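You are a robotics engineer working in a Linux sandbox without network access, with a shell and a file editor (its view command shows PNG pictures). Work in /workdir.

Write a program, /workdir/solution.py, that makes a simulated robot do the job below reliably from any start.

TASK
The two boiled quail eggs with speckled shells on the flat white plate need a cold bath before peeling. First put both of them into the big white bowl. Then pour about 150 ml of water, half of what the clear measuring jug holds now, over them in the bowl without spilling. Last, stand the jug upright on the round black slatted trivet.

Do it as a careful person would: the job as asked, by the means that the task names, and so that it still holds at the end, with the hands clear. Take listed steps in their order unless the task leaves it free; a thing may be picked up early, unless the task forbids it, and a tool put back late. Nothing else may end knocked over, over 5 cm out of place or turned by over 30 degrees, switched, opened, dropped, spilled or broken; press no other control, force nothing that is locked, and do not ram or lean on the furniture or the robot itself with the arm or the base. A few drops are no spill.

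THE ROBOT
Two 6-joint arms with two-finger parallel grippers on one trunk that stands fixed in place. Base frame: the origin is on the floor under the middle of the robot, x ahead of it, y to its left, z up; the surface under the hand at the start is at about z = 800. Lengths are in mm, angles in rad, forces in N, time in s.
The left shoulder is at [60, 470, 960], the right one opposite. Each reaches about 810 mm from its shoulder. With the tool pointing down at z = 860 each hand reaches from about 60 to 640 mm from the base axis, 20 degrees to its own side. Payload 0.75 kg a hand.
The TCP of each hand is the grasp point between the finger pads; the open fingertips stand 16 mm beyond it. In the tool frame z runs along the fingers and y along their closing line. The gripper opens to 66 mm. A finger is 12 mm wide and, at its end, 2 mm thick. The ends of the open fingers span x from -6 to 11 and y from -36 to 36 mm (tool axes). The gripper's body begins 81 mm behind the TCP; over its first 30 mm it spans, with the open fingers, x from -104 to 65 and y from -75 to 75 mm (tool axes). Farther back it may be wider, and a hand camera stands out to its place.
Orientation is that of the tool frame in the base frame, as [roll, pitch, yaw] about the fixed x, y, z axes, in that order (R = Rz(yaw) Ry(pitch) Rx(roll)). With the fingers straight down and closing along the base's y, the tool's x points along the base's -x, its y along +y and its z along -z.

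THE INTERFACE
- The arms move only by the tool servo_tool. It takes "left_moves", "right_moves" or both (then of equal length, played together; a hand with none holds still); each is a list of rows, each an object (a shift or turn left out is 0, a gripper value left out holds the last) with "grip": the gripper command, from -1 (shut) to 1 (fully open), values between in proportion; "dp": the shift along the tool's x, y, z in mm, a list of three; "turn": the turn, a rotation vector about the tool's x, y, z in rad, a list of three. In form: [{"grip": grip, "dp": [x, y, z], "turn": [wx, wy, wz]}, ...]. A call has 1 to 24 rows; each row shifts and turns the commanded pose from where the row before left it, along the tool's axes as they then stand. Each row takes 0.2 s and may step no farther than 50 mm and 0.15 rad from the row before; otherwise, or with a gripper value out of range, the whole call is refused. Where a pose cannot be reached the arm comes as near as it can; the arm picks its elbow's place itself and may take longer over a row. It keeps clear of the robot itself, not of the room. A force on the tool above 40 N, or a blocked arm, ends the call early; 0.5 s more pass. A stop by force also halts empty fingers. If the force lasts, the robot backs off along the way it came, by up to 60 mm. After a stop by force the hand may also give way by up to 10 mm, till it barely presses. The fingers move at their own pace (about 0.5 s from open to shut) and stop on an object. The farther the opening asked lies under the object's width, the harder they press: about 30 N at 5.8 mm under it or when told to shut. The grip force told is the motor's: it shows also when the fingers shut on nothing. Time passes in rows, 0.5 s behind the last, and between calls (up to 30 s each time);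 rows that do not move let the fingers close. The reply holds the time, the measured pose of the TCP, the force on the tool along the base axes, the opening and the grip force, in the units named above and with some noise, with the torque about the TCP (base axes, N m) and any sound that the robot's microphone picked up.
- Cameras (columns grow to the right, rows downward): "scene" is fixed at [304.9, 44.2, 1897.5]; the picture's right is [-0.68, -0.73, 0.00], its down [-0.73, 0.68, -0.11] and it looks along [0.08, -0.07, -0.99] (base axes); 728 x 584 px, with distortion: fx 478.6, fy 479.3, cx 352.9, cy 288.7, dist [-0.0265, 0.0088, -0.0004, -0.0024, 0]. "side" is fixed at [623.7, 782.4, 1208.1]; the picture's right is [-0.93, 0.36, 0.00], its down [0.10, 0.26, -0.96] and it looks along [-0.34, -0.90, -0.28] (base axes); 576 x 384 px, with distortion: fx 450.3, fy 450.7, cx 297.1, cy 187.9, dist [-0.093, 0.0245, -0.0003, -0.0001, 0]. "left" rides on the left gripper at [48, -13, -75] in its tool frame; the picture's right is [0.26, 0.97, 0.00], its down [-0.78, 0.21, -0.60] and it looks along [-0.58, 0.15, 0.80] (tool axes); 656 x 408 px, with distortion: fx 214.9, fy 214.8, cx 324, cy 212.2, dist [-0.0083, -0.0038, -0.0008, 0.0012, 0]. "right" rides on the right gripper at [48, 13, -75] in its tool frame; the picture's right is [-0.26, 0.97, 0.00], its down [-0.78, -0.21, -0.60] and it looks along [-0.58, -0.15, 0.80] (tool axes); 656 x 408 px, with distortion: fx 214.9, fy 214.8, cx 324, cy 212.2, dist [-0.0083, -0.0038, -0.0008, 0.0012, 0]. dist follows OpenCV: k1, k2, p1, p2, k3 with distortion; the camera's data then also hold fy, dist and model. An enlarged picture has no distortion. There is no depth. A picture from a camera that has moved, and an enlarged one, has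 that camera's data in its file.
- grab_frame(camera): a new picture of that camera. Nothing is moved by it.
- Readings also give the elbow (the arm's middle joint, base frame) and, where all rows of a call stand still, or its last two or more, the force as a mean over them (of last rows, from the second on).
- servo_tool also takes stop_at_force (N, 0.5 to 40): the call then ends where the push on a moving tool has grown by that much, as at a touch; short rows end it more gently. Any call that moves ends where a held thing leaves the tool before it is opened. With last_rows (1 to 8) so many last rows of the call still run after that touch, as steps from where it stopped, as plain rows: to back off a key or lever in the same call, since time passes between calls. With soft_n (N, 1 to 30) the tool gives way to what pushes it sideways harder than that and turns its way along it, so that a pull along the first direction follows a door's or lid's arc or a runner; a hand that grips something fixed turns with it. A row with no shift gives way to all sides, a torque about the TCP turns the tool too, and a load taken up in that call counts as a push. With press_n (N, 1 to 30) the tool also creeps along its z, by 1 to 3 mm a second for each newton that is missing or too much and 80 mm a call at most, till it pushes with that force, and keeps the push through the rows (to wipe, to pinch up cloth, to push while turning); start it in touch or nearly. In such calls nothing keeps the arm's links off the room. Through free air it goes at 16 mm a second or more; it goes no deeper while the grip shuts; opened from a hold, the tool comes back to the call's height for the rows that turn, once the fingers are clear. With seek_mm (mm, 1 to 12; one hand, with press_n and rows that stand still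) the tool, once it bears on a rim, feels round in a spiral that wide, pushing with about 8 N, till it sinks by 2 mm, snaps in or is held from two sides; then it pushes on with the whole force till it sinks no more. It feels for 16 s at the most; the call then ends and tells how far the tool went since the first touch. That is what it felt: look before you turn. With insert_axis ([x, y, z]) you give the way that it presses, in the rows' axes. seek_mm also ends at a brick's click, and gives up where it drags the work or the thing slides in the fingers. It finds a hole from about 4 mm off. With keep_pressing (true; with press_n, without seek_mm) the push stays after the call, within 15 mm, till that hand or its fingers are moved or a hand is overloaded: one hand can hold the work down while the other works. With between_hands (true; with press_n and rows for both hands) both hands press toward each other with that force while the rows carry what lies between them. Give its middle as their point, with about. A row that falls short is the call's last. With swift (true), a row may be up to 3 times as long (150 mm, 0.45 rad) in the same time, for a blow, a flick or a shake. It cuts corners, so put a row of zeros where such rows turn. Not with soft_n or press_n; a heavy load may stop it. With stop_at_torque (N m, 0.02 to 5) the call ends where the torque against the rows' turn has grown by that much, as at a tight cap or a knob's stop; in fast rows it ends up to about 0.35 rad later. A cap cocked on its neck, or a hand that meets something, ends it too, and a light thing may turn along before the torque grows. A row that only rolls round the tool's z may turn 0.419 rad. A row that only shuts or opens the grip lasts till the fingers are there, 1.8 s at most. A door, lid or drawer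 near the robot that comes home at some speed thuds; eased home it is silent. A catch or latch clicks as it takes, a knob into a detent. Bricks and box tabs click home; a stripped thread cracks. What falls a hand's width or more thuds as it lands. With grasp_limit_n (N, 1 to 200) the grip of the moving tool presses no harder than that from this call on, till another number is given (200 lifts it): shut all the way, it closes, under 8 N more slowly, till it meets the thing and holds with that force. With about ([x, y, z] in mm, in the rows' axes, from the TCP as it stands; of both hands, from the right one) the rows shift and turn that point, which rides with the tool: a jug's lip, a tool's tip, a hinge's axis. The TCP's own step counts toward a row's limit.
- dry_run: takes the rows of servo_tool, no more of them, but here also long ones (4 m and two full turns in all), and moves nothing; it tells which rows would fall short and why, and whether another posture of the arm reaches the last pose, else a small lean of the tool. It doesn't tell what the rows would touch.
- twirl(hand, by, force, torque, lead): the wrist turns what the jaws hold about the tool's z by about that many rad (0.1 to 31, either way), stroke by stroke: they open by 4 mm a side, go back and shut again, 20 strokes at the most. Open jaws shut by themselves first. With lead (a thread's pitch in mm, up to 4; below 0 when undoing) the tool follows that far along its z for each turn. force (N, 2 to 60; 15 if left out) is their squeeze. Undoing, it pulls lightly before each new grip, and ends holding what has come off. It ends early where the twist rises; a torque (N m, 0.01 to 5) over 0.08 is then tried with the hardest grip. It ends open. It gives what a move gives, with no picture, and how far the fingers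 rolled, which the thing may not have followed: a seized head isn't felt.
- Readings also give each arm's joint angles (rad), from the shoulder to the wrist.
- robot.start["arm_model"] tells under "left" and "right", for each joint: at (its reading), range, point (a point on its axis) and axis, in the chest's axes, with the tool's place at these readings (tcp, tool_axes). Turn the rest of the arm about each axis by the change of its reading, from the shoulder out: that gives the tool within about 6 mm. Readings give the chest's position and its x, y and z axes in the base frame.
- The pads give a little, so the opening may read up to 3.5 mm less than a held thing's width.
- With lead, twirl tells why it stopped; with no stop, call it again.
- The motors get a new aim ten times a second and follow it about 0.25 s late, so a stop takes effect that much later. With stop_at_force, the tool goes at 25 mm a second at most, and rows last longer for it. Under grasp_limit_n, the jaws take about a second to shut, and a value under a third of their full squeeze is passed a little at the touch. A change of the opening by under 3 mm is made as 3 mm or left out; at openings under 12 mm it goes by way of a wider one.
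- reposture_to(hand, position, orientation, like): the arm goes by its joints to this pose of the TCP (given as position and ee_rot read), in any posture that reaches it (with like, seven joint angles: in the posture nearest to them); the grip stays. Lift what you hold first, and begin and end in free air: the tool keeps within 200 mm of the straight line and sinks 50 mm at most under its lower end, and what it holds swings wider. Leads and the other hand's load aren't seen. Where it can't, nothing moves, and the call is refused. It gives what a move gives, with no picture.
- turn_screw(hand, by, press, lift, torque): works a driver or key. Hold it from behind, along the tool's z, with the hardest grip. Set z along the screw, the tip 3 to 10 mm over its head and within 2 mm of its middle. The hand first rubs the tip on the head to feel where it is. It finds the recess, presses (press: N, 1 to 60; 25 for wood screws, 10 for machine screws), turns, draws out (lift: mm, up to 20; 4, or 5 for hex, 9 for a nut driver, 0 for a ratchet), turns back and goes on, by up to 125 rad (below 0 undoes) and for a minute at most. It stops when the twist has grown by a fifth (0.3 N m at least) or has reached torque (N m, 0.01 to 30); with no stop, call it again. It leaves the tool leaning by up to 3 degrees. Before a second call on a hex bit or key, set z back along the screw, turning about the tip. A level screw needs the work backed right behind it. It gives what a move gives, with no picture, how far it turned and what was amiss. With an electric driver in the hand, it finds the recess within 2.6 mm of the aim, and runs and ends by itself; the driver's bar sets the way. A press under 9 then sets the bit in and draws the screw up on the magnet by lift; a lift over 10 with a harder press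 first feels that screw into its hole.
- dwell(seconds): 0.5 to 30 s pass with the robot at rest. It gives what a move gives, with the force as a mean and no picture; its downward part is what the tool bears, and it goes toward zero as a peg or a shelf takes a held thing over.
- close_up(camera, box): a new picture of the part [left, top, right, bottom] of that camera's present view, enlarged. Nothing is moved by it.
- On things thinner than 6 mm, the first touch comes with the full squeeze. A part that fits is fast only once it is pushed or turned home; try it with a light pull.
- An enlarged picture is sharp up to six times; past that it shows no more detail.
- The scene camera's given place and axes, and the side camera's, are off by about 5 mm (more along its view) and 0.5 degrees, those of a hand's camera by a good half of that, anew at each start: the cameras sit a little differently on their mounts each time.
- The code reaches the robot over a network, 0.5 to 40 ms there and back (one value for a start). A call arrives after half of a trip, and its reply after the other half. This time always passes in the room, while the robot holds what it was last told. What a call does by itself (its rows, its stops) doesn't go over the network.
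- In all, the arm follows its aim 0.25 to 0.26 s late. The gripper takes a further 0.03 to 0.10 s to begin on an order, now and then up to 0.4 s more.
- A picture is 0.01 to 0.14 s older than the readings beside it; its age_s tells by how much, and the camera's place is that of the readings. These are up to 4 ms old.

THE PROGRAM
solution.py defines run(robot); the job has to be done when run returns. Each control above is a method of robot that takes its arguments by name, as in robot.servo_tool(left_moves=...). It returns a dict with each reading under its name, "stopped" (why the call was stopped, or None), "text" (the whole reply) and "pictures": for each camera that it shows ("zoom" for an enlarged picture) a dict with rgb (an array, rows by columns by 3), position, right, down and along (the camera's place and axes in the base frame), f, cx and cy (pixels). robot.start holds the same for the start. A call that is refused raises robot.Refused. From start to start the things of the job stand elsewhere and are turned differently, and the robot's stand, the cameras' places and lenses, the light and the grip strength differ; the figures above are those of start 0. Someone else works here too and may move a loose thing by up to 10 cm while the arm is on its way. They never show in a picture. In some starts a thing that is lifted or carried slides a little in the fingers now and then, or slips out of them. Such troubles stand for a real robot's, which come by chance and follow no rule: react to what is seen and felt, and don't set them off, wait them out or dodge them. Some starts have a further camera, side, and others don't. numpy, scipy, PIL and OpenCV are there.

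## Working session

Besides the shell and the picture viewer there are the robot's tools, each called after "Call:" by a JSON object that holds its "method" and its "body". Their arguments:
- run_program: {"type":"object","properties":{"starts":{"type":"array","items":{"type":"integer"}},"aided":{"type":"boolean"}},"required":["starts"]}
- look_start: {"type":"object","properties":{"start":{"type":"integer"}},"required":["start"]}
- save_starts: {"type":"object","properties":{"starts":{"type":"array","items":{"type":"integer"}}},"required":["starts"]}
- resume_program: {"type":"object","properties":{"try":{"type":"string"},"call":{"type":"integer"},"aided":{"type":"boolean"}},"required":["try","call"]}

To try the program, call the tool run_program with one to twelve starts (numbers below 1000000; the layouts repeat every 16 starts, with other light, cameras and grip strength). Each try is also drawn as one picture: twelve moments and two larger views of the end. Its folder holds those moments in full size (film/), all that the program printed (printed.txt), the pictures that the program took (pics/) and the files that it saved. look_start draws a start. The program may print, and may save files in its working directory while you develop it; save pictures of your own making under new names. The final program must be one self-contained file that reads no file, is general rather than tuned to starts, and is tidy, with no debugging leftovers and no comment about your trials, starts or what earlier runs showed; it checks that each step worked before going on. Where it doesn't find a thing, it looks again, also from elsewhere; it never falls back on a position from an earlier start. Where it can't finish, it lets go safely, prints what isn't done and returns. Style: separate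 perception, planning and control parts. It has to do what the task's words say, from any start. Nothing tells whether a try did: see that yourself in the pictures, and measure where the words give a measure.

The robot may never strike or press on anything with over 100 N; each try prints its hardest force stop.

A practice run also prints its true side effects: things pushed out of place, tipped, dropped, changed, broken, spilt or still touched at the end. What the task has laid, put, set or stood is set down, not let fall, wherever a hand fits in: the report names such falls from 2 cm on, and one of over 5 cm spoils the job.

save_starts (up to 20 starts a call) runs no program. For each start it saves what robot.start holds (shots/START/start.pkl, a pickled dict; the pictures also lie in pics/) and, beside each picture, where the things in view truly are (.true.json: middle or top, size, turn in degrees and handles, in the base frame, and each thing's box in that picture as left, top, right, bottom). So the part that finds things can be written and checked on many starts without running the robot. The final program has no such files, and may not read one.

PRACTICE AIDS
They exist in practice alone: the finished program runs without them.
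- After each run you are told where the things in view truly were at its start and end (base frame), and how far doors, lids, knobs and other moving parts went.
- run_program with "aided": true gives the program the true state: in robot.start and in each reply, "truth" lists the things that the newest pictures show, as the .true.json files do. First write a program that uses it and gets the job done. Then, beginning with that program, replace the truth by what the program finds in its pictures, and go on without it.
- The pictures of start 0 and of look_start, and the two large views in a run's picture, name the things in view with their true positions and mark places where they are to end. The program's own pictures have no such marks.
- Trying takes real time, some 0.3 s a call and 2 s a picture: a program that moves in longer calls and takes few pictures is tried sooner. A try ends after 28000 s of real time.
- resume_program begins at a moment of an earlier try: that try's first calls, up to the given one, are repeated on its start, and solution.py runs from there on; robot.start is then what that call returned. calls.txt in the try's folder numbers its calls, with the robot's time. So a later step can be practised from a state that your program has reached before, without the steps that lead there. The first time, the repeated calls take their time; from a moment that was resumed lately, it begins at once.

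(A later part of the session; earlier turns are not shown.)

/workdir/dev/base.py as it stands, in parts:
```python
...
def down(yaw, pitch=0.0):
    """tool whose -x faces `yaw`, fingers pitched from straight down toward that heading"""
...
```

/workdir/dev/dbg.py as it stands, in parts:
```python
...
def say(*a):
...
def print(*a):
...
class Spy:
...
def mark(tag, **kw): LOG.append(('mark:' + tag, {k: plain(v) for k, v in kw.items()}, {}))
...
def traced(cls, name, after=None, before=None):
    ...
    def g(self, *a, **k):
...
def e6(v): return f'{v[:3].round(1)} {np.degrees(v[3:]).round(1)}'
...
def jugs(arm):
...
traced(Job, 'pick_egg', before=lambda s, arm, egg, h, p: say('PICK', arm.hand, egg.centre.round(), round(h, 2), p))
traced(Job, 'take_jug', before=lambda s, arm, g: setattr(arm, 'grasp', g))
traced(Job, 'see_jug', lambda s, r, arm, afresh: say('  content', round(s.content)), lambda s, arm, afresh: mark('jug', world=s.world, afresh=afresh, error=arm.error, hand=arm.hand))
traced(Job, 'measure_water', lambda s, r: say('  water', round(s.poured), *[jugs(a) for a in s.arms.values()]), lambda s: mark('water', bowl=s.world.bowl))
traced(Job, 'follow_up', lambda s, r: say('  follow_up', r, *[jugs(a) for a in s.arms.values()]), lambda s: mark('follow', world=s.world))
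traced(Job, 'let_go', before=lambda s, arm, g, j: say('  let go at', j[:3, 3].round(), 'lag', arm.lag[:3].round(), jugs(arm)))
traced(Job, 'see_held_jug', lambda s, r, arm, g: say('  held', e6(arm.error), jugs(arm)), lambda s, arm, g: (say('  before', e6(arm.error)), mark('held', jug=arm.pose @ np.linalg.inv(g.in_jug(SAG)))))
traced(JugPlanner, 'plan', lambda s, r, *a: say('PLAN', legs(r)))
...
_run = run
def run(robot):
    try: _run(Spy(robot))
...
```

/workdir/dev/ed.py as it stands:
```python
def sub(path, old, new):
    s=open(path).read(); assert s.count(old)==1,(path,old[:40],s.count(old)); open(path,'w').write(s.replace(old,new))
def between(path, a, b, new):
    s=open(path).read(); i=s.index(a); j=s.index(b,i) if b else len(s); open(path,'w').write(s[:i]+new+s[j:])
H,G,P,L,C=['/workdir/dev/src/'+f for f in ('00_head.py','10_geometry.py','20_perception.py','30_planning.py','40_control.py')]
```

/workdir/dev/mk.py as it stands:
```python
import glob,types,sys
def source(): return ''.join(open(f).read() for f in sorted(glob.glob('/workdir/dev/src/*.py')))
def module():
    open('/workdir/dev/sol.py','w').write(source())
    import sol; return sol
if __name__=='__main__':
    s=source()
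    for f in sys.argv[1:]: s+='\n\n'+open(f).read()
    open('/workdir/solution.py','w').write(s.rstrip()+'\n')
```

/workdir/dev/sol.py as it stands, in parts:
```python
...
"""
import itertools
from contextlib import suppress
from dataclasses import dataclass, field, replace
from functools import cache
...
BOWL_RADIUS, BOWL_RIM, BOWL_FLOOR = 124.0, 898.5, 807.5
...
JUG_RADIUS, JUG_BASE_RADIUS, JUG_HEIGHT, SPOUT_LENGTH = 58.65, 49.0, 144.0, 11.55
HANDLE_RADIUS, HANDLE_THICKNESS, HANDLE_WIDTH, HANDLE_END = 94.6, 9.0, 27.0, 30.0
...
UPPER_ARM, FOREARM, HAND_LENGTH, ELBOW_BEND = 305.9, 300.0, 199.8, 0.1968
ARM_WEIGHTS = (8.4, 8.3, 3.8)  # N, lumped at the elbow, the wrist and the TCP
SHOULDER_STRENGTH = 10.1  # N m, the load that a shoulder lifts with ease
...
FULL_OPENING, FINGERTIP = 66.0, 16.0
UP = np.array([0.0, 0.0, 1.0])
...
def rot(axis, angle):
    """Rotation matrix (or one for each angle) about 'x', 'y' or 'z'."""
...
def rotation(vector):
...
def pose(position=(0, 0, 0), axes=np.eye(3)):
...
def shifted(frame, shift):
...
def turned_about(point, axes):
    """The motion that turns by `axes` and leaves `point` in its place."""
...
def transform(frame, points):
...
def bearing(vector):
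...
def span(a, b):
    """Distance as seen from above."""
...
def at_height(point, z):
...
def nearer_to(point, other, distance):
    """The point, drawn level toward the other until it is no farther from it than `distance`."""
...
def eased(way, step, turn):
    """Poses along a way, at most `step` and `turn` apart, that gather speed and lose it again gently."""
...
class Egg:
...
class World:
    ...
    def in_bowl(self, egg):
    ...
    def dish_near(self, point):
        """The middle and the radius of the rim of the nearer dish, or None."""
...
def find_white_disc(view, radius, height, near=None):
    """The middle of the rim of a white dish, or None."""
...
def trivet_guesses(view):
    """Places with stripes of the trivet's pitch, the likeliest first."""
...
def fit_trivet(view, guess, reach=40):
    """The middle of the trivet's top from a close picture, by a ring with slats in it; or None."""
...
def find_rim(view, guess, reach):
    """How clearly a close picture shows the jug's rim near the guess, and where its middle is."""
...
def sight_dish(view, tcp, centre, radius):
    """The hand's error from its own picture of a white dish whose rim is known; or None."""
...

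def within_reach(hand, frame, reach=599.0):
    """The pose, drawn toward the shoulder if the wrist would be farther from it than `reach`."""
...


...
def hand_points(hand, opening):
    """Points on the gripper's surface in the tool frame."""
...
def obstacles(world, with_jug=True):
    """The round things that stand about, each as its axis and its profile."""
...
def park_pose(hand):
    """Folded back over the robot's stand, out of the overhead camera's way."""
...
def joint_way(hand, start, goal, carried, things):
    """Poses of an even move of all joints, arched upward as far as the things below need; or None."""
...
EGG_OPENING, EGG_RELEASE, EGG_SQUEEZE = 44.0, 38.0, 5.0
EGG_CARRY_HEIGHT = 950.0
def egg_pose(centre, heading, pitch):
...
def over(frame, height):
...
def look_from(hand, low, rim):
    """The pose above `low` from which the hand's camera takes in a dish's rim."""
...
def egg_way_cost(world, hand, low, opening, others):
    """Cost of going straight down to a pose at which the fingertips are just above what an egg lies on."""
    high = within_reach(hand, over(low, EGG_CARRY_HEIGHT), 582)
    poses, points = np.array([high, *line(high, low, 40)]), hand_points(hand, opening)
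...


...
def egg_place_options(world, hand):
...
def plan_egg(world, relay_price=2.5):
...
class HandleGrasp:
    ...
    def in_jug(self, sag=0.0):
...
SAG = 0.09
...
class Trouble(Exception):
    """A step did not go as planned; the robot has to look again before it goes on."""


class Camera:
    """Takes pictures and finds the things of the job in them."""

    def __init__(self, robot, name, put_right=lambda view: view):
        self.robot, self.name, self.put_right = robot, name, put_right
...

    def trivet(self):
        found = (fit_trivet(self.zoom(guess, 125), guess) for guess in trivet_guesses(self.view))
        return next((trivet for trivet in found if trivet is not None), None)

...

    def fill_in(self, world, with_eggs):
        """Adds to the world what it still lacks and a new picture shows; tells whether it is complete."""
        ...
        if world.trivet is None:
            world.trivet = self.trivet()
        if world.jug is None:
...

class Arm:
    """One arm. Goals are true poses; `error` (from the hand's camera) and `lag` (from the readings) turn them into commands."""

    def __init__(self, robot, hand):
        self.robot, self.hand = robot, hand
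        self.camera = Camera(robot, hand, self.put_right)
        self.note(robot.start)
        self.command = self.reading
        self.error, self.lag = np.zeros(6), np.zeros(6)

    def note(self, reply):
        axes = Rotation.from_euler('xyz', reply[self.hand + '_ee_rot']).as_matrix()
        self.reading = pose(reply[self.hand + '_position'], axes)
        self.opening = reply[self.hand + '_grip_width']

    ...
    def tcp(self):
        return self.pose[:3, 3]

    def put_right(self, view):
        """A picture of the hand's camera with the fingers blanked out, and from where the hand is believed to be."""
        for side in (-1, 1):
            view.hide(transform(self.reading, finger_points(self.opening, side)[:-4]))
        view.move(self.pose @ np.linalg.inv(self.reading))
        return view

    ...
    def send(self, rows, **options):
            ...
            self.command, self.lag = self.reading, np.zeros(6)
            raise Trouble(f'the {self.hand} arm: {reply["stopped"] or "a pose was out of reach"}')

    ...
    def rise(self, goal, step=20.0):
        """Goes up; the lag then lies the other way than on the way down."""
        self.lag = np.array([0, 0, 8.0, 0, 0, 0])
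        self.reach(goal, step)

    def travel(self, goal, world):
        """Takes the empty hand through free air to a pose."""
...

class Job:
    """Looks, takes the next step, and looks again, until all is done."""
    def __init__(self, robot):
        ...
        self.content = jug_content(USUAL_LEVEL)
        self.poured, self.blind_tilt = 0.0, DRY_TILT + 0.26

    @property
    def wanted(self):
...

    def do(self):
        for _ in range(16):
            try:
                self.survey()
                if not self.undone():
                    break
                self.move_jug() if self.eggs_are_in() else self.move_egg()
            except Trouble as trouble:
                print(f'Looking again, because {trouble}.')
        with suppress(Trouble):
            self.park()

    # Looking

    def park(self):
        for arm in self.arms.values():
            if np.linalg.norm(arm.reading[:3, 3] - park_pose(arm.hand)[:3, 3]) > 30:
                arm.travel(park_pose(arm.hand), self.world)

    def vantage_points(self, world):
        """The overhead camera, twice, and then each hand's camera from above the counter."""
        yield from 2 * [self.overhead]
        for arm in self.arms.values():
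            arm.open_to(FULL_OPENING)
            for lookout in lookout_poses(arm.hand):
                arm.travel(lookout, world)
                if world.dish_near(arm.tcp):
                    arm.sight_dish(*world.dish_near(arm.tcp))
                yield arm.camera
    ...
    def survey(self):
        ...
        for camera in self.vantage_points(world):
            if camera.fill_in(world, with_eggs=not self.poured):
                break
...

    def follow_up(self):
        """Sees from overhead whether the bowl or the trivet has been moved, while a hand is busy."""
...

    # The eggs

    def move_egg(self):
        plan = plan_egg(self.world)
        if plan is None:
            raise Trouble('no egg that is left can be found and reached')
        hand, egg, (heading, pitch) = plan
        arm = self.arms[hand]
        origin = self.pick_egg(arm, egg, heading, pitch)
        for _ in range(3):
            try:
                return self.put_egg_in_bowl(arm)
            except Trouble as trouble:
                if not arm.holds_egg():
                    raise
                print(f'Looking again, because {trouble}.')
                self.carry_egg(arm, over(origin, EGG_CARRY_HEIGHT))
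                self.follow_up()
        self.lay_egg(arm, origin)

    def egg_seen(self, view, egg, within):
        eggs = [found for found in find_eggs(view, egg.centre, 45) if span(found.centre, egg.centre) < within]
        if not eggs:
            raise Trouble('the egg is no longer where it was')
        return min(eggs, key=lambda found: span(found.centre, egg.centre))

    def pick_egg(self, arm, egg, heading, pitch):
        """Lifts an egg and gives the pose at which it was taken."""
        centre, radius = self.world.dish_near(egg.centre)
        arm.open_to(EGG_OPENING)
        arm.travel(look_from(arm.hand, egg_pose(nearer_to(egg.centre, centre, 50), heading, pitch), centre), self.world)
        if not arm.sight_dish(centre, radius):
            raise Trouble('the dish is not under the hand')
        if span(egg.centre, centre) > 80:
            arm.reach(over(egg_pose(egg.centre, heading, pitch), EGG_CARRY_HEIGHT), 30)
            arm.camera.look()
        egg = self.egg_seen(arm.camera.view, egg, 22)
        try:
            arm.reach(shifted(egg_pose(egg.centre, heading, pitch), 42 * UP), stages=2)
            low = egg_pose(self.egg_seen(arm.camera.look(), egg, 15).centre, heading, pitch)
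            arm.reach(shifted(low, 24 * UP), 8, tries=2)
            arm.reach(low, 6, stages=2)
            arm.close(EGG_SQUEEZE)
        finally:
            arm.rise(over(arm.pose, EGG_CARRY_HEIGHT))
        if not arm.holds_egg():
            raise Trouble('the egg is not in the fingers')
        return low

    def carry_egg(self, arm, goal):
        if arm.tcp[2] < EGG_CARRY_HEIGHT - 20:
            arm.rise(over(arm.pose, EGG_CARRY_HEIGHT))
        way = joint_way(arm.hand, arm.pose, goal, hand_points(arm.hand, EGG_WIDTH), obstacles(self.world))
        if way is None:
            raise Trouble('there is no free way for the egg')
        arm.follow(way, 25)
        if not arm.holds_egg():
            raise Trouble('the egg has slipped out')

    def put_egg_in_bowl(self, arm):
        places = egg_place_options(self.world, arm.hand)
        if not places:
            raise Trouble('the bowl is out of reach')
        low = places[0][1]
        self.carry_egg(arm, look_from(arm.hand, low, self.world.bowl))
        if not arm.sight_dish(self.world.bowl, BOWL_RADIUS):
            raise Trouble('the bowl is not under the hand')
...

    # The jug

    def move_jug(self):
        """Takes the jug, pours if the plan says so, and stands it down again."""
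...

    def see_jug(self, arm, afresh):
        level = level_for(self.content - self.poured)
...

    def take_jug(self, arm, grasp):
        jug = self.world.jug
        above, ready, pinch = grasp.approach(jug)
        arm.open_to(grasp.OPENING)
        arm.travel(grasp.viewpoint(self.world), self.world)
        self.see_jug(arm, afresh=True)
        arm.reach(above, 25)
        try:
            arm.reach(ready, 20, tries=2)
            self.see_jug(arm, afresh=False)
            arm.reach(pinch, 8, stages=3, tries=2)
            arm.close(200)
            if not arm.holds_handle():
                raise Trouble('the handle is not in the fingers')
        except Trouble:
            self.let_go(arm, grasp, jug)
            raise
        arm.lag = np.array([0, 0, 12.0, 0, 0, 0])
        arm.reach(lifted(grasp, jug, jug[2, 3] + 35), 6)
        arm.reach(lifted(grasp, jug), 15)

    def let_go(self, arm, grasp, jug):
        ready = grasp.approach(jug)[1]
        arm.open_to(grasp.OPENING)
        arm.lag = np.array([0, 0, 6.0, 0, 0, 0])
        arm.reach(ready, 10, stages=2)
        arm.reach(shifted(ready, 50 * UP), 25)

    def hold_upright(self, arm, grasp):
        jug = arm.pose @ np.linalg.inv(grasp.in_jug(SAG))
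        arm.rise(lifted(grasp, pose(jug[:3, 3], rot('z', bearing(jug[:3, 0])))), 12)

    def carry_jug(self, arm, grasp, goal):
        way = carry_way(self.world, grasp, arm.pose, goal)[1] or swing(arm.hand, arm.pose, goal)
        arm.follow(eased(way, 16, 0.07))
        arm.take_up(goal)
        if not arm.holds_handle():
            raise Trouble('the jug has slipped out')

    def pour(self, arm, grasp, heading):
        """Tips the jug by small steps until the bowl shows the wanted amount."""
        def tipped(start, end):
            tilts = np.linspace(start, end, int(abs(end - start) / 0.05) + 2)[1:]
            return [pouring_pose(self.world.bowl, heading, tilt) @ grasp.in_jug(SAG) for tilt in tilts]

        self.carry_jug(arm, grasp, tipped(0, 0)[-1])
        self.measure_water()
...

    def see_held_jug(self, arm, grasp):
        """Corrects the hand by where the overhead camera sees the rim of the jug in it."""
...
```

```bash
cd /workdir/dev; cp -r src src_old3; cat > edit1.py <<'EOF'
from ed import *
sub(H, "import itertools\n", "import itertools\nfrom collections import Counter\n")
sub(C, '''    """A step did not go as planned; the robot has to look again before it goes on."""

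''', '''    """A step did not go as planned; the robot has to look again before it goes on."""


class Stall(Trouble):
    """An arm has stopped short of where it was told to go."""

''')
sub(C, '''    def trivet(self):
        found = (fit_trivet(self.zoom(guess, 125), guess) for guess in trivet_guesses(self.view))
''', '''    def trivet(self, last_seen):
        guesses = itertools.chain([] if last_seen is None else [last_seen], trivet_guesses(self.view))
        found = (fit_trivet(self.zoom(guess, 125), guess) for guess in guesses)
''')
sub(C, '''    def fill_in(self, world, with_eggs):''', '''    def fill_in(self, world, before, with_eggs):''')
sub(C, '''world.trivet = self.trivet()''', '''world.trivet = self.trivet(before.trivet)''')
sub(C, '''    """One arm. Goals are true poses; `error` (from the hand's camera) and `lag` (from the readings) turn them into commands."""
''', '''    """One arm.

    Goals are true poses; `error` (from the hand's camera) and `lag` (from the readings) turn them into commands.
    While the fingers are shut, `taken_at` is the pose at which they took hold; `grasp` is how they hold the jug.
    """
''')
sub(C, '''        self.error, self.lag = np.zeros(6), np.zeros(6)

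    def note''', '''        self.error, self.lag = np.zeros(6), np.zeros(6)
        self.taken_at = self.grasp = None

    def note''')
sub(C, '''        return self.pose[:3, 3]

''', '''        return self.pose[:3, 3]

    @property
    def jug(self):
        """Where a jug that is held is believed to be."""
        return self.pose @ np.linalg.inv(self.grasp.in_jug(SAG))

''')
sub(C, "raise Trouble(f'the {self.hand} arm: {reply[\"stopped\"] or \"a pose was out of reach\"}')", "raise Stall(f'the {self.hand} arm ' + ('was stopped' if reply['stopped'] else 'has fallen short'))")
between(C, "    def travel(self, goal, world):", "class Job:", '''    def rise_to(self, height):
        if self.tcp[2] < height - 25:
            self.rise(within_reach(self.hand, over(self.pose, height), EASY_REACH))

    def travel(self, goal, world, step=48.0):
        """Takes the hand through free air to a pose, from higher up if there is no way otherwise."""
        for height in (EGG_CARRY_HEIGHT, 1040, 1120):
            self.rise_to(height)
            way = joint_way(self.hand, self.command, goal, hand_points(self.hand, self.opening + 10), obstacles(world))
            if way is not None:
                self.error, self.lag = np.zeros(6), np.zeros(6)
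                return self.follow(way, step, 0.145)
        raise Trouble(f'the {self.hand} arm has no free way')

    def open_to(self, opening):
        self.taken_at = None
        self.send([{'grip': 2 * opening / FULL_OPENING - 1}])

    def close(self, force):
        self.taken_at = self.pose
        self.send([{'grip': -1.0}], grasp_limit_n=force)
        self.wait(0.5)

    def wait(self, seconds):
        self.note(self.robot.dwell(seconds=seconds))

    def holds_egg(self):
        return self.taken_at is not None and self.grasp is None and 18 < self.opening < 38

    def holds_handle(self):
        return self.taken_at is not None and self.grasp is not None and 5 < self.opening < 17


''')
sub(C, '''        self.poured, self.blind_tilt = 0.0, DRY_TILT + 0.26
''', '''        self.poured, self.blind_tilt = 0.0, DRY_TILT + 0.26
        self.strength = SHOULDER_STRENGTH
''')
between(C, "    def do(self):", "    # Looking", '''    def do(self):
        """Goes on until all is done, or until the same trouble keeps coming back."""
        troubles = Counter()
        for _ in range(16):
            try:
                self.put_back()
                self.survey()
                if not self.undone():
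                    break
                self.move_jug() if self.eggs_are_in() else self.move_egg()
            except Trouble as trouble:
                print(f'Looking again, because {trouble}.')
                troubles[str(trouble)] += 1
                if troubles[str(trouble)] > 3:
                    break
        with suppress(Trouble):
            self.put_back()
            self.park()

    def put_back(self):
        """Returns what a hand still holds to where it was taken."""
        for arm in self.arms.values():
            if arm.holds_egg():
                self.put_egg_back(arm)
            elif arm.holds_handle():
                self.put_jug_back(arm)

''')
sub(C, "camera.fill_in(world, with_eggs=not self.poured)", "camera.fill_in(world, self.world, with_eggs=not self.poured)")
between(C, "    def move_egg(self):", "    def egg_seen(", '''    def move_egg(self):
        move = plan_egg(self.world)
        if move is None:
            raise Trouble('no egg that is left can be found and reached')
        arm = self.arms[move.hand]
        self.pick_egg(arm, move.egg, move.heading, move.pitch)
        if move.relay is not None:
            return self.put_egg(arm, move.relay)
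        for _ in range(3):
            places = egg_place_options(self.world, arm.hand)
            if not places:
                raise Trouble('the bowl is out of reach')
            try:
                return self.put_egg(arm, places[0][1])
            except Trouble as trouble:
                if not arm.holds_egg():
                    raise
                print(f'Looking again, because {trouble}.')
                self.carry_egg(arm, park_pose(arm.hand))
                self.follow_up()

''')
between(C, "    def pick_egg(self", "    # The jug", '''    def pick_egg(self, arm, egg, heading, pitch):
        centre, radius = self.world.dish_near(egg.centre)
        arm.grasp = None
        arm.open_to(EGG_OPENING)
        arm.travel(look_from(arm.hand, egg_pose(nearer_to(egg.centre, centre, 50), heading, pitch), centre), self.world)
        if not arm.sight_dish(centre, radius):
            raise Trouble('the dish is not under the hand')
        if span(egg.centre, centre) > 80:
            arm.reach(over(egg_pose(egg.centre, heading, pitch), EGG_CARRY_HEIGHT), 30)
            arm.camera.look()
        egg = self.egg_seen(arm.camera.view, egg, 22)
        try:
            arm.reach(shifted(egg_pose(egg.centre, heading, pitch), 42 * UP), stages=2)
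            low = egg_pose(self.egg_seen(arm.camera.look(), egg, 15).centre, heading, pitch)
            arm.reach(shifted(low, 24 * UP), 8, tries=2)
            arm.reach(low, 6, stages=2, tries=2)
            arm.close(EGG_SQUEEZE)
        finally:
            arm.rise_to(EGG_CARRY_HEIGHT)
        if not arm.holds_egg():
            raise Trouble('the egg is not in the fingers')

    def carry_egg(self, arm, goal):
        arm.travel(goal, self.world, 25)
        if not arm.holds_egg():
            raise Trouble('the egg has slipped out')

    def put_egg(self, arm, low):
        """Carries the egg to a dish, makes sure of where that is, and lays the egg in it."""
        centre, radius = self.world.dish_near(low[:3, 3])
        self.carry_egg(arm, look_from(arm.hand, low, centre))
        if not arm.sight_dish(centre, radius):
            raise Trouble('the dish is not under the hand')
        arm.reach(over(low, centre[2] + 45), 15, stages=2)
        if self.bowl_has_moved():
            raise Trouble('the bowl has been moved')
        self.lay_egg(arm, low)

    def put_egg_back(self, arm):
        low = arm.taken_at
        self.carry_egg(arm, look_from(arm.hand, low, self.world.plate))
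        arm.sight_dish(*self.world.dish_near(low[:3, 3]))
        self.lay_egg(arm, low)

    def lay_egg(self, arm, low):
        arm.reach(shifted(low, 20 * UP), 12, stages=3)
        arm.reach(shifted(low, 2 * UP), 6, stages=2, tries=2)
        arm.open_to(EGG_RELEASE)
        arm.rise_to(EGG_CARRY_HEIGHT + 10)

''')
between(C, "    def follow_up(self):", "    # The eggs", '''    def bowl_has_moved(self):
        """Sees from overhead whether the bowl stands elsewhere now, while a hand is busy, and notes where."""
        world = self.world
        bowl = find_white_disc(self.overhead.look(), BOWL_RADIUS, BOWL_RIM, near=world.bowl)
        if bowl is None or span(bowl, world.bowl) < 8:
            return False
        world.eggs = [Egg(egg.centre + world.in_bowl(egg) * (bowl - world.bowl), egg.yaw) for egg in world.eggs]
        world.bowl = bowl
        return True

    def trivet_has_moved(self):
        trivet = fit_trivet(self.overhead.zoom(self.world.trivet, 210), self.world.trivet, 120)
        if trivet is None or span(trivet, self.world.trivet) < 8:
            return False
        self.world.trivet = trivet
        return True

    def follow_up(self):
        return self.bowl_has_moved() | self.trivet_has_moved()

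''')
between(C, "    def move_jug(self):", "    def see_jug(", '''    def planner(self):
        return JugPlanner(self.world, self.overhead.view.eye, self.strength)

    def move_jug(self):
        """Takes the jug, pours if the plan says so, and stands it down again."""
        leg = self.planner().plan(self.needs_water())[1]
        if leg is None:
            raise Trouble('the jug cannot be reached or brought to its place')
        arm = self.arms[leg.grasp.hand]
        self.take_jug(arm, leg.grasp)
        self.lift_jug(arm)
        for _ in range(4):
            try:
                if leg.heading is not None:
                    self.pour(arm, leg.heading)
                return self.stand_jug(arm, leg)
            except Trouble as trouble:
                if not arm.holds_handle():
                    raise
                print(f'Looking again, because {trouble}.')
                self.strength -= 0.6 * isinstance(trouble, Stall)
                self.hold_upright(arm)
                self.follow_up()
                leg = self.planner().plan_on(arm.grasp, arm.pose, self.needs_water())[1]
                if leg is None:
                    raise Trouble('the jug has to be taken in another way') from trouble

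''')
between(C, "    def take_jug(self", "    def pour(", '''    def take_jug(self, arm, grasp):
        """Pinches the handle; fingers that shut too far have only its edge, and go in deeper."""
        above, ready, pinch = grasp.approach(self.world.jug)
        arm.grasp = grasp
        arm.open_to(grasp.OPENING)
        arm.travel(grasp.viewpoint(self.world), self.world)
        self.see_jug(arm, afresh=True)
        arm.reach(above, 25)
        try:
            arm.reach(ready, 20, tries=2)
            self.see_jug(arm, afresh=False)
            arm.reach(pinch, 8, stages=3, tries=2)
            arm.close(200)
            if arm.holds_handle() and arm.opening < HANDLE_THICKNESS - 0.5:
                arm.open_to(grasp.OPENING)
                arm.reach(shifted(pinch, 6 * pinch[:3, 2]), 4, tries=2)
                arm.close(200)
            if not arm.holds_handle():
                raise Trouble('the handle is not in the fingers')
        except Trouble:
            self.let_go(arm, self.world.jug)
            raise

    def lift_jug(self, arm):
        jug = self.world.jug
        arm.lag = np.array([0, 0, 12.0, 0, 0, 0])
        try:
            arm.reach(lifted(arm.grasp, jug, jug[2, 3] + 35), 6)
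            if not arm.holds_handle():
                self.let_go(arm, arm.jug)
                raise Trouble('the jug has slipped out')
            arm.reach(lifted(arm.grasp, jug), 15)
        except Stall:
            self.strength -= 0.6
            raise

    def let_go(self, arm, jug):
        ready = arm.grasp.approach(jug)[1]
        arm.open_to(arm.grasp.OPENING)
        arm.lag = np.array([0, 0, 6.0, 0, 0, 0])
        arm.reach(ready, 10, stages=2)
        arm.reach(shifted(ready, 50 * UP), 25)

    def hold_upright(self, arm):
        arm.rise(lifted(arm.grasp, pose(arm.jug[:3, 3], rot('z', bearing(arm.jug[:3, 0])))), 12)

    def carry_jug(self, arm, goal):
        way = carry_way(self.world, arm.grasp, arm.pose, goal)[1] or swing(arm.hand, arm.pose, goal)
        arm.follow(eased(way, 16, 0.07))
        arm.take_up(goal)
        if not arm.holds_handle():
            raise Trouble('the jug has slipped out')

''')
sub(C, "def pour(self, arm, grasp, heading):", "def pour(self, arm, heading):")
sub(C, "tilt) @ grasp.in_jug(SAG) for tilt in tilts]", "tilt) @ arm.grasp.in_jug(SAG) for tilt in tilts]")
sub(C, "self.carry_jug(arm, grasp, tipped(0, 0)[-1])", "self.carry_jug(arm, tipped(0, 0)[-1])")
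between(C, "    def see_held_jug(", "def run(robot)", '''    def see_held_jug(self, arm):
        """Corrects the hand by where the overhead camera sees the rim of the jug in it."""
        rim = transform(arm.jug, JUG_HEIGHT * UP)[0]
        clearness, seen = find_rim(self.overhead.zoom(rim, 115), rim, 40)
        if clearness > 0.25:
            arm.error[:3] += seen - rim

    def stand_jug(self, arm, leg):
        """Carries the jug to its rest, makes sure that nothing has been moved there, and sets it down."""
        rest = leg.rest
        if self.follow_up():
            raise Trouble('something has been moved')
        self.carry_jug(arm, lifted(arm.grasp, rest, leg.height))
        arm.reach(lifted(arm.grasp, rest, rest[2, 3] + 45), 12, stages=2)
        if self.follow_up():
            raise Trouble('something has been moved')
        self.see_held_jug(arm)
        self.lower_jug(arm, rest)

    def put_jug_back(self, arm):
        if span(arm.tcp, arm.taken_at[:3, 3]) > 30:
            self.hold_upright(arm)
            self.carry_jug(arm, lifted(arm.grasp, self.world.jug))
        self.lower_jug(arm, self.world.jug)

    def lower_jug(self, arm, rest):
        """Lowers the jug by small steps until the hand no longer follows, and lets go."""
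        def gap():
            return arm.jug[2, 3] - rest[2, 3]

        sinking_lag = np.clip(arm.lag[2], -6.0, 0.0)
        if gap() > 32:
            arm.reach(lifted(arm.grasp, rest, rest[2, 3] + 32), 8, tries=3)
        arm.lag[2] = sinking_lag
        for height in np.arange(min(gap(), 32) - 4, -44, -4):
            goal = lifted(arm.grasp, rest, rest[2, 3] + height)
            arm.follow([goal], 2)
            if arm.miss(goal)[2] < -8 - max(0.0, gap() - 10):
                self.world.jug = rest
                return self.let_go(arm, arm.jug)
        raise Trouble('the jug has found nothing to stand on')


''')
sub(L, "high = within_reach(hand, over(low, EGG_CARRY_HEIGHT), 582)", "high = within_reach(hand, over(low, EGG_CARRY_HEIGHT), EASY_REACH)")
sub(L, "def within_reach(hand, frame, reach=599.0):", "def within_reach(hand, frame, reach=FULL_REACH):")
sub(H, "ARM_WEIGHTS =", "FULL_REACH, EASY_REACH = 599.0, 582.0  # from the shoulder to the wrist\nARM_WEIGHTS =")
EOF
python edit1.py
python - <<'EOF'
from ed import *
D='/workdir/dev/dbg.py'
sub(D,"traced(Job, 'take_jug', before=lambda s, arm, g: setattr(arm, 'grasp', g))\n","")
sub(D,"before=lambda s, arm, g, j: say('  let go at'","before=lambda s, arm, j: say('  let go at'")
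sub(D,"lambda s, r, arm, g: say('  held', e6(arm.error), jugs(arm)), lambda s, arm, g: (say('  before', e6(arm.error)), mark('held', jug=arm.pose @ np.linalg.inv(g.in_jug(SAG)))))","lambda s, r, arm: say('  held', e6(arm.error), jugs(arm)), lambda s, arm: (say('  before', e6(arm.error)), mark('held', jug=arm.jug)))")
sub(D,"traced(Job, 'follow_up'","traced(Job, 'bowl_has_moved', lambda s, r: say('  bowl moved', r))\ntraced(Job, 'follow_up'")
EOF
python mk.py dbg.py && python -c "
import sys; sys.path.insert(0,'/workdir'); import solution"; cat t13.py; cat v.py | head -40
```

```text
from v import *
from sol import *
import sys,glob,os,re
runs=[os.path.basename(r) for p in sys.argv[1:] for r in sorted(glob.glob('../runs/'+p))]
def stats(view,guess,reach):
    chart = Chart(view, view.tone, guess, TRIVET_RADIUS + reach, 1.0)
    score = sum(chart.rings(TRIVET_RADIUS + np.array([-5, beside]), lambda ring, gap: np.clip((ring - gap) / 0.3, -0.3, 1), 90) for beside in (-12, 2))
    value, point = chart.peaks(score, 1, 1)[0]
    inside = Chart(view, view.tone, point, 76, 2.0)
    st = [abs(wave[span(inside.points, point) < 76].mean()) for wave in slat_waves(inside)]
    return value,point,max(st),max(st)/np.median(st)
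for run in runs:
    L=log(run); tv=[kw['world']['trivet'] for n,kw,r in L if n=='mark:survey'][0]; out=[]; neg=[]
    for i,(n,kw,r) in enumerate(calls(L)[:200]):
        if n!='close_up': continue
        v=View(r['pictures']['zoom']); ray=v.axes@np.r_[(v.size/2-v.middle)/v.focal,1]; c=level_with(v,v.eye+ray,818)
        if span(c,tv)<70:
            s=stats(v,at_height(c,818),70); out.append(f'{s[0]:.2f}/{s[2]:.3f}/{s[3]:.0f}/{span(s[1],tv):.0f}')
        elif kw['camera']!='scene' or i<40 or 150<i<170:
            s=stats(v,at_height(c,818),40)
            if s[0]>.35: neg.append(f'{s[0]:.2f}/{s[2]:.3f}/{s[3]:.0f}')
    print(run,' '.join(out[:1]+out[-5:]),'| NEG',' '.join(neg[:6]))
from rp import *
import sys
"v.py run cols W H n1 n2 ... : pictures by call number"
def calls(L): return [x for x in L if not x[0].startswith('mark')]
if __name__=='__main__':
    ims=[]
    cols,W,Hh=map(int,sys.argv[1:4])
    for a in sys.argv[4:]:
        if not a.isdigit(): C=calls(log(a)); run=a; continue
        p=list(C[int(a)][2]['pictures'].values())[0]; im=np.ascontiguousarray(p['rgb'][...,::-1]); cv2.putText(im,f'{run} {a}',(5,20),0,.6,(0,255,255),1); ims.append(im)
    mont(ims,'m.png',cols,W,Hh)
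```

```bash
cd /workdir/dev; cat > edit2.py <<'EOF'
from ed import *
sub(C, '''class Stall(Trouble):
    """An arm has stopped short of where it was told to go."""


''', '')
sub(C, "raise Stall(f'the {self.hand} arm ' + ('was stopped' if reply['stopped'] else 'has fallen short'))",
 "self.stalls += self.holds_handle()\n            raise Trouble(f'the {self.hand} arm ' + ('was stopped' if reply['stopped'] else 'has fallen short'))")
sub(C, "        self.taken_at = self.grasp = None\n", "        self.taken_at, self.grasp, self.stalls = None, None, 0\n")
sub(C, "        self.strength = SHOULDER_STRENGTH\n", "")
sub(C, "        return JugPlanner(self.world, self.overhead.view.eye, self.strength)", '''        """A planner that asks less of the shoulders for each time that an arm has stalled with the jug."""
        strength = SHOULDER_STRENGTH - 0.6 * sum(arm.stalls for arm in self.arms.values())
        return JugPlanner(self.world, self.overhead.view.eye, strength)''')
sub(C, "                self.strength -= 0.6 * isinstance(trouble, Stall)\n", "")
between(C, "    def lift_jug(", "    def let_go(", '''    def lift_jug(self, arm):
        jug = self.world.jug
        arm.lag = np.array([0, 0, 12.0, 0, 0, 0])
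        arm.reach(lifted(arm.grasp, jug, jug[2, 3] + 35), 6)
        if not arm.holds_handle():
            self.let_go(arm, arm.jug)
            raise Trouble('the jug has slipped out')
        arm.reach(lifted(arm.grasp, jug), 15)

''')
sub(C, "self.lag = np.array([0, 0, 8.0, 0, 0, 0])\n        self.reach(goal, step)", "self.lag = np.r_[max(self.lag[2], 8.0) * UP, 0, 0, 0]\n        self.reach(goal, step)")
sub(C, "height - 25:", "height - 18:")
sub(C, "arm.rise_to(EGG_CARRY_HEIGHT + 10)", "arm.rise_to(EGG_CARRY_HEIGHT)")
sub(C, "self.carry_egg(arm, park_pose(arm.hand))\n                self.follow_up()", "self.carry_egg(arm, look_from(arm.hand, arm.taken_at, self.world.plate))\n                self.bowl_has_moved()")
EOF
python edit2.py; python -c "import mk; mk.module()"; python t13.py '021_start[147]' '021_start3' '020_*' '015_*' 2>&1 | cut -c1-260
```

```text
021_start1 1.87/0.100/78/1 1.86/0.104/73/1 1.53/0.043/12/1 1.65/0.038/11/1 1.84/0.043/8/3 1.83/0.044/8/4 | NEG 0.44/0.008/2 0.43/0.006/2 0.43/0.008/2 0.43/0.005/2 0.40/0.007/4 0.39/0.005/2
021_start4 1.82/0.104/53/0 1.80/0.106/64/1 1.30/0.049/13/3 1.31/0.043/9/1 1.64/0.042/9/0 1.65/0.042/9/0 | NEG 0.56/0.008/2 0.44/0.007/4 0.55/0.008/3 0.44/0.004/3 0.39/0.004/3
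021_start7 1.86/0.106/58/0 1.85/0.109/61/1 1.20/0.030/6/2 1.14/0.029/7/1 1.51/0.046/13/0 1.51/0.046/14/0 | NEG 0.50/0.008/3 0.43/0.004/2 0.50/0.008/3 0.43/0.002/2 0.40/0.004/2
021_start3 1.79/0.110/71/0 1.42/0.047/10/4 1.67/0.036/8/3 1.66/0.035/7/3 1.66/0.036/7/3 1.66/0.035/7/3 | NEG 0.44/0.010/4 0.42/0.004/2 0.45/0.010/4 0.38/0.003/2 0.57/0.016/3 0.38/0.005/2
Traceback (most recent call last):
  File "/workdir/dev/t13.py", line 13, in <module>
    L=log(run); tv=[kw['world']['trivet'] for n,kw,r in L if n=='mark:survey'][0]; out=[]; neg=[]
                   ~~~~~~~~~~~~~~~~~~~~~~~~~~~~~~~~~~~~~~~~~~~~~~~~~~~~~~~~~~~^^^
IndexError: list index out of range
```

```bash
cd /workdir/dev; cat e1.py | head -30; cat t4.py | head -30; cat base.py | head -40; ls ../shots | tr '\n' ' '
```

```text
from v import *
from sol import *
import sys
def worlds(run):
    for n,kw,r in log(run):
        if n=='mark:survey':
            w=dict(kw['world']); w['eggs']=[Egg(**e) for e in w['eggs']]; yield World(**w)
if __name__=='__main__':
    W=list(worlds('021_start2'))
    for w in W[:2]:
        print(w.eggs)
        for h in SHOULDERS:
            print(h,'place',[round(c,2) for c,_ in egg_place_options(w,h)[:2]],'pick',[[(round(c,2),np.round(o,2)) for c,o in egg_pick_options(w,h,e)[:2]] for e in w.eggs])
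    e=W[1].eggs[1]
    for pitch in (0,.15,.25,.35,.5,.65):
      for skew in (-.6,0,.6):
        low=egg_pose(e.centre,wrap(2*(e.yaw-1))/2+1+skew,pitch); high=over(low,950); poses=np.array([high,*line(high,low,40)]); pts=hand_points('right',44); tips=pts[:,2]>-1
        b,r=arm_balls('right',poses)
        print(pitch,skew,'reach',np.linalg.norm(wrist_of(poses)-SHOULDERS['right'],axis=1)[[0,-1]].round(),'q',joints_for('right',low),'gap',gap_to(transform(poses,pts[~tips]),obstacles(w)).min().round(),(gap_to(b,obstacles(w))-r).min().round())
from tw import *
import time,sys
for i in map(int,sys.argv[1:]):
    w,eye=world(i); t=time.time(); c,l=S.JugPlanner(w,eye,S.SHOULDER_STRENGTH).plan(True)
    print(i,show(c,l,w),round(time.time()-t,1),flush=True)
    if l is not None and l.rest[2,3]<810:
        print('     moved',(l.rest[:3,3]-w.jug[:3,3]).round()); w.jug=l.rest; t=time.time(); c,l=S.JugPlanner(w,eye,S.SHOULDER_STRENGTH).plan(l.heading is None); print('     then',show(c,l,w),round(time.time()-t,1))
import numpy as np, pickle, time
from scipy.spatial.transform import Rotation as Rot
np.set_printoptions(precision=3, suppress=True, linewidth=160)
LOG=[]
def rec(tag, r):
    LOG.append((tag, r)); return r
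def dump():
    pickle.dump(LOG, open('log.pkl','wb'))
def pose_of(r, h):
    return np.array(r[h+'_position'],float), Rot.from_euler('xyz', r[h+'_ee_rot']).as_matrix()
def down(yaw, pitch=0.0):
    """tool whose -x faces `yaw`, fingers pitched from straight down toward that heading"""
    R0=np.array([[-1,0,0],[0,1,0],[0,0,-1.]])
    return Rot.from_euler('z',yaw).as_matrix()@Rot.from_euler('y',-pitch).as_matrix()@R0
def rows_between(p0,R0,p1,R1,step=40,ang=0.12,n=None):
    rv=Rot.from_matrix(R0.T@R1).as_rotvec()
    n=n or max(1,int(np.ceil(max(np.linalg.norm(p1-p0)/step,np.linalg.norm(rv)/ang))))
    rows=[];R=R0
    for i in range(n):
        rows.append({'dp':(R.T@(p1-p0)/n).tolist(),'turn':(rv/n).tolist()})
        R=R@Rot.from_rotvec(rv/n).as_matrix()
    return rows
import cv2
class Cam:
    def __init__(s,p):
        s.rgb=p.get('rgb'); s.pos=np.array(p['position'],float)
        M=np.array([p['right'],p['down'],p['along']],float).T
        u,_,vt=np.linalg.svd(M); s.R=u@vt
        s.fx=p['f']; s.fy=p.get('fy',p['f']); s.cx=p['cx']; s.cy=p['cy']
        s.dist=np.array(p.get('dist',[0]*5),float)
    def project(s,P):
        q=(np.asarray(P,float)-s.pos)@s.R
        x=q[...,0]/q[...,2]; y=q[...,1]/q[...,2]
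        k1,k2,p1,p2,k3=s.dist; r2=x*x+y*y; g=1+r2*(k1+r2*(k2+r2*k3))
        return np.stack([s.fx*(x*g+2*p1*x*y+p2*(r2+2*x*x))+s.cx, s.fy*(y*g+p1*(r2+2*y*y)+2*p2*x*y)+s.cy],-1)
    def ray(s,uv):
        uv=np.asarray(uv,float); xd=(uv[...,0]-s.cx)/s.fx; yd=(uv[...,1]-s.cy)/s.fy
        k1,k2,p1,p2,k3=s.dist; x,y=xd,yd
        for _ in range(8):
            r2=x*x+y*y; g=1+r2*(k1+r2*(k2+r2*k3))
0 1 10 11 12 13 14 15 2 3 4 5 6 7 8 9 
```

```bash
cd /workdir/dev; cat tw.py; cat > fake.py <<'EOF'
"control-flow smoke test with an ideal robot and stubbed perception"
from tw import *
import sys,pickle,copy,time
import numpy as np
from scipy.spatial.transform import Rotation
class Fake:
    Refused=Exception
    def __init__(s,i,fault):
        s.w,_=world(i); s.start=pickle.load(open(f'../shots/{i}/start.pkl','rb')); s.fault=fault; s.n=0; s.water=0
        s.p={h:S.pose(s.start[h+'_position'],Rotation.from_euler('xyz',s.start[h+'_ee_rot']).as_matrix()) for h in S.SHOULDERS}
        s.cmd=dict(s.p); s.width={h:66. for h in s.p}; s.held={h:None for h in s.p}; s.count={}; s.pics=0
    def once(s,name,nth=1):
        if name not in s.fault: return False
        s.count[name]=s.count.get(name,0)+1
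        if s.count[name]==nth or s.fault[name]=='always': print('   FAULT',name); return True
    def reply(s,stopped=None):
        r={'stopped':stopped,'text':''}
        for h in s.p: r[h+'_position']=s.p[h][:3,3]; r[h+'_ee_rot']=Rotation.from_matrix(s.p[h][:3,:3]).as_euler('xyz'); r[h+'_grip_width']=s.width[h]
        return r
    def dwell(s,seconds): s.n+=1; return s.reply()
    def grab_frame(s,camera): s.pics+=1; return s.start
    def close_up(s,camera,box): s.pics+=1; return {'pictures':{'zoom':s.start['pictures'][camera]}}
    def servo_tool(s,grasp_limit_n=None,**kw):
        s.n+=1; (k,rows),=kw.items(); h=k[:-6]; assert 1<=len(rows)<=24; w=s.w
        for row in rows:
            if 'grip' in row:
                tcp=s.p[h][:3,3]
                if row['grip']==-1:
                    s.width[h]=0
                    for e in w.eggs:
                        if np.linalg.norm(e.centre-tcp)<15: s.held[h]=(e,np.linalg.inv(s.p[h])@S.pose(e.centre,S.rot('z',e.yaw))); s.width[h]=26
                    if np.linalg.norm(S.transform(w.jug,np.array([-94.6,0,88]))[0]-tcp)<12: s.held[h]=('jug',np.linalg.inv(s.p[h])@w.jug); s.width[h]=8.2 if s.once('shallow') else 9.6; s.fresh=True
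                else:
                    if s.held[h]:
                        if s.held[h][0]=='jug':
                            z=818 if S.span(w.jug[:3,3],w.trivet)<60 else 800; print('   jug let go',w.jug[:3,3].round(),'gap',round(w.jug[2,3]-z)); w.jug=S.pose(S.at_height(w.jug[:3,3],z),S.rot('z',S.bearing(w.jug[:3,0])))
                        else: print('   egg let go',s.held[h][0].centre.round(),'from bowl',round(S.span(s.held[h][0].centre,w.bowl)))
                    s.held[h]=None; s.width[h]=(row['grip']+1)*33
                continue
            assert np.linalg.norm(row['dp'])<=50 and np.linalg.norm(row['turn'])<=.15,row
            old=s.cmd[h]; s.cmd[h]=s.cmd[h]@S.pose(row['dp'],S.rotation(row['turn'])); s.p[h]=s.cmd[h]
            if s.held[h]:
                what,rel=s.held[h]
                if what=='jug':
                    if s.fresh and s.p[h][2,3]>old[2,3]+1:
                        s.fresh=False; j=s.p[h]@rel; pin=np.array([-94.6,0,88]); rel=rel@S.turned_about(pin,S.rot('y',S.SAG)); s.held[h]=(what,rel)
                    j=s.p[h]@rel; z=818 if S.span(j[:3,3],w.trivet)<60 else 800
                    if j[2,3]<z and j[2,2]>.9: s.p[h]=S.shifted(s.p[h],(z-j[2,3])*S.UP); j=s.p[h]@rel
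                    w.jug=j; s.water=max(s.water,(np.arccos(min(j[2,2],1))-1.04)*1000)
                    stop=(880<j[2,3]<900 and s.once('lift'))or(.5<np.arccos(min(j[2,2],1))<.6 and s.once('pourstall'))
                    if stop: s.cmd[h]=s.p[h]; return s.reply('force')
                    if j[2,3]>920 and s.once('jugbowl',8): s.move_bowl()
                    if s.water>100 and s.once('trivet'): w.trivet=w.trivet+(-30,-60,0)
                    if 825<j[2,3]<835 and s.once('jugslip'): s.held[h]=None; s.width[h]=0; w.jug=S.pose(S.at_height(j[:3,3],800),S.rot('z',S.bearing(j[:3,0])))
                else:
                    e=s.p[h]@rel; what.centre=e[:3,3]; what.yaw=S.bearing(e[:3,0])
                    if e[2,3]>930 and s.once('bowl',5): s.move_bowl()
                    if S.span(e[:3,3],w.bowl)<50 and e[2,3]<970 and s.once('latebowl'): s.move_bowl()
                    if e[2,3]>900 and s.once('eggslip'): s.held[h]=None; s.width[h]=0; what.centre=S.at_height(e[:3,3],819)
        return s.reply()
    def move_bowl(s):
        d=np.array([50,-40,0])
        for e in s.w.eggs:
            if s.w.in_bowl(e) and e.centre[2]<840: e.centre=e.centre+d
        s.w.bowl=s.w.bowl+d
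def trial(i,fault):
    f=Fake(i,fault); w=f.w
    def fill_in(self,world,before,with_eggs):
        c=copy.deepcopy(w); world.bowl,world.plate,world.trivet,world.jug,world.cups=c.bowl,c.plate,c.trivet,c.jug,c.cups; f.pics+=5
        if with_eggs: world.eggs=c.eggs
        return not f.once('unseen')
    S.Camera.fill_in=fill_in
    S.sight_dish=lambda v,tcp,c,r: np.eye(4) if S.span(c,w.bowl if r>110 else w.plate)<5 and not (r>110 and f.once('nobowl')) else None
    S.find_eggs=lambda v,m,r:[copy.deepcopy(e) for e in w.eggs if S.span(e.centre,m)<r]
    S.sight_jug=lambda v,tcp,jug,level,a:(np.eye(4),44.5)
    S.water_in_bowl=lambda v,b: max(f.water,0) if S.span(b,w.bowl)<6 else None
    S.find_rim=lambda v,g,r:(1,g)
    S.find_white_disc=lambda v,r,h,near=None: w.bowl.copy()
    S.fit_trivet=lambda v,g,r=40: w.trivet.copy()
    t=time.time(); print('==',i,fault); S.run(f); print('   calls',f.n,'pics',f.pics,'water',round(f.water),'held',[bool(x) for x in f.held.values()],round(time.time()-t),'s',flush=True)
for a in sys.argv[1:]:
    i,*fs=a.split(','); trial(int(i),{x.rstrip('!'):'always' if x.endswith('!') else 1 for x in fs})
EOF
timeout 560 python fake.py 7 7,lift 7,pourstall,trivet,shallow 4,bowl,jugbowl 4,latebowl,eggslip,jugslip 7,nobowl! 7,lift! 2>&1 | tail -120
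```

```text
import pickle,numpy as np,mk
S=mk.module()
TR=pickle.load(open('/workdir/dev/truth.pkl','rb'))
CUP={1:(530,-140),3:(580,-290),5:(530,-190),13:(530,-140)}
PL={3:(430,250),6:(380,100),10:(380,100)}
def world(i,yaw=None):
    T=TR[i]['T']; j=T['measuring jug'][0]; y=np.radians(j['yaw'] if yaw is None else yaw)
    c=np.array(j['centre'])-15*S.direction(y)
    cup=T['cup of peas'][0]['centre'][:2] if 'cup of peas' in T else CUP[i]
    pl=T['side plate'][0]['centre'] if 'side plate' in T else PL[i]
    w=S.World(bowl=S.at_height(T['serving bowl'][0]['centre'],S.BOWL_RIM),plate=S.at_height(pl,S.PLATE_RIM),trivet=S.at_height(T['trivet'][0]['centre'],818),
      jug=S.pose(S.at_height(c,800),S.rot('z',y+np.pi)),cups=[S.at_height(cup,874),S.at_height(np.add(cup,[125,-45]),874)],
      eggs=[S.Egg(np.array(e['centre']),np.radians(e['yaw'])) for e in T.get('quail egg',[])])
    return w,TR[i]['eye']
def show(cost,leg,w):
    if leg is None: return 'NONE'
    g=leg.grasp
    return f"cost {cost:.2f} {g.hand} side {g.side} pitch {g.pitch} skew {g.skew} flip {g.flip} pour {None if leg.heading is None else round(np.degrees(leg.heading))} restyaw {np.degrees(S.bearing(leg.rest[:3,0])):.0f} off {S.span(leg.rest[:3,3],w.trivet):.0f} h {leg.height}"
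   FAULT nobowl
Looking again, because the dish is not under the hand.
   egg let go [379. 195. 823.] from bowl 235
   FAULT nobowl
Looking again, because the dish is not under the hand.
   FAULT nobowl
Looking again, because the dish is not under the hand.
   FAULT nobowl
Looking again, because the dish is not under the hand.
   egg let go [379. 195. 825.] from bowl 235
   FAULT nobowl
Looking again, because the dish is not under the hand.
   FAULT nobowl
Looking again, because the dish is not under the hand.
   FAULT nobowl
Looking again, because the dish is not under the hand.
   egg let go [379. 195. 827.] from bowl 235
   FAULT nobowl
Looking again, because the dish is not under the hand.
   FAULT nobowl
Looking again, because the dish is not under the hand.
   FAULT nobowl
Looking again, because the dish is not under the hand.
   egg let go [379. 195. 829.] from bowl 235
   FAULT nobowl
Looking again, because the dish is not under the hand.
   FAULT nobowl
Looking again, because the dish is not under the hand.
   FAULT nobowl
Looking again, because the dish is not under the hand.
   egg let go [379. 195. 831.] from bowl 235
   FAULT nobowl
Looking again, because the dish is not under the hand.
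   FAULT nobowl
Looking again, because the dish is not under the hand.
   FAULT nobowl
Looking again, because the dish is not under the hand.
   egg let go [379. 195. 833.] from bowl 235
   FAULT nobowl
Looking again, because the dish is not under the hand.
   FAULT nobowl
Looking again, because the dish is not under the hand.
   FAULT nobowl
Looking again, because the dish is not under the hand.
   egg let go [379. 195. 835.] from bowl 235
   FAULT nobowl
Looking again, because the dish is not under the hand.
   FAULT nobowl
Looking again, because the dish is not under the hand.
   FAULT nobowl
Looking again, because the dish is not under the hand.
   egg let go [379. 195. 837.] from bowl 235
   FAULT nobowl
Looking again, because the dish is not under the hand.
   FAULT nobowl
Looking again, because the dish is not under the hand.
   FAULT nobowl
Looking again, because the dish is not under the hand.
   egg let go [379. 195. 839.] from bowl 235
   FAULT nobowl
Looking again, because the dish is not under the hand.
   FAULT nobowl
Looking again, because the dish is not under the hand.
   FAULT nobowl
Looking again, because the dish is not under the hand.
   egg let go [379. 195. 841.] from bowl 235
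   FAULT nobowl
Looking again, because the dish is not under the hand.
   FAULT nobowl
Looking again, because the dish is not under the hand.
   FAULT nobowl
Looking again, because the dish is not under the hand.
   egg let go [379. 195. 843.] from bowl 235
   FAULT nobowl
Looking again, because the dish is not under the hand.
   FAULT nobowl
Looking again, because the dish is not under the hand.
   FAULT nobowl
Looking again, because the dish is not under the hand.
   egg let go [379. 195. 845.] from bowl 235
   FAULT nobowl
Looking again, because the dish is not under the hand.
   FAULT nobowl
Looking again, because the dish is not under the hand.
   FAULT nobowl
Looking again, because the dish is not under the hand.
   egg let go [379. 195. 847.] from bowl 235
   FAULT nobowl
Looking again, because the dish is not under the hand.
   FAULT nobowl
Looking again, because the dish is not under the hand.
   FAULT nobowl
Looking again, because the dish is not under the hand.
   egg let go [379. 195. 849.] from bowl 235
   FAULT nobowl
Looking again, because the dish is not under the hand.
   FAULT nobowl
Looking again, because the dish is not under the hand.
   FAULT nobowl
Looking again, because the dish is not under the hand.
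   egg let go [379. 195. 851.] from bowl 235
Not done: the eggs are not both in the bowl; the water is not poured; the jug is not on the trivet
   calls 402 pics 224 water 0 held [False, False] 27 s
== 7 {'lift': 'always'}
   egg let go [382. -60. 823.] from bowl 23
   egg let go [358. -20. 823.] from bowl 23
   FAULT lift
Looking again, because the right arm was stopped.
   jug let go [ 339. -310.  800.] gap 0
   FAULT lift
Looking again, because the right arm was stopped.
   jug let go [ 339. -310.  800.] gap 0
   FAULT lift
Looking again, because the right arm was stopped.
   jug let go [ 339. -310.  800.] gap 0
   FAULT lift
Looking again, because the right arm was stopped.
   jug let go [ 339. -310.  800.] gap 0
Not done: the water is not poured; the jug is not on the trivet
   calls 157 pics 46 water 0 held [False, False] 11 s
```

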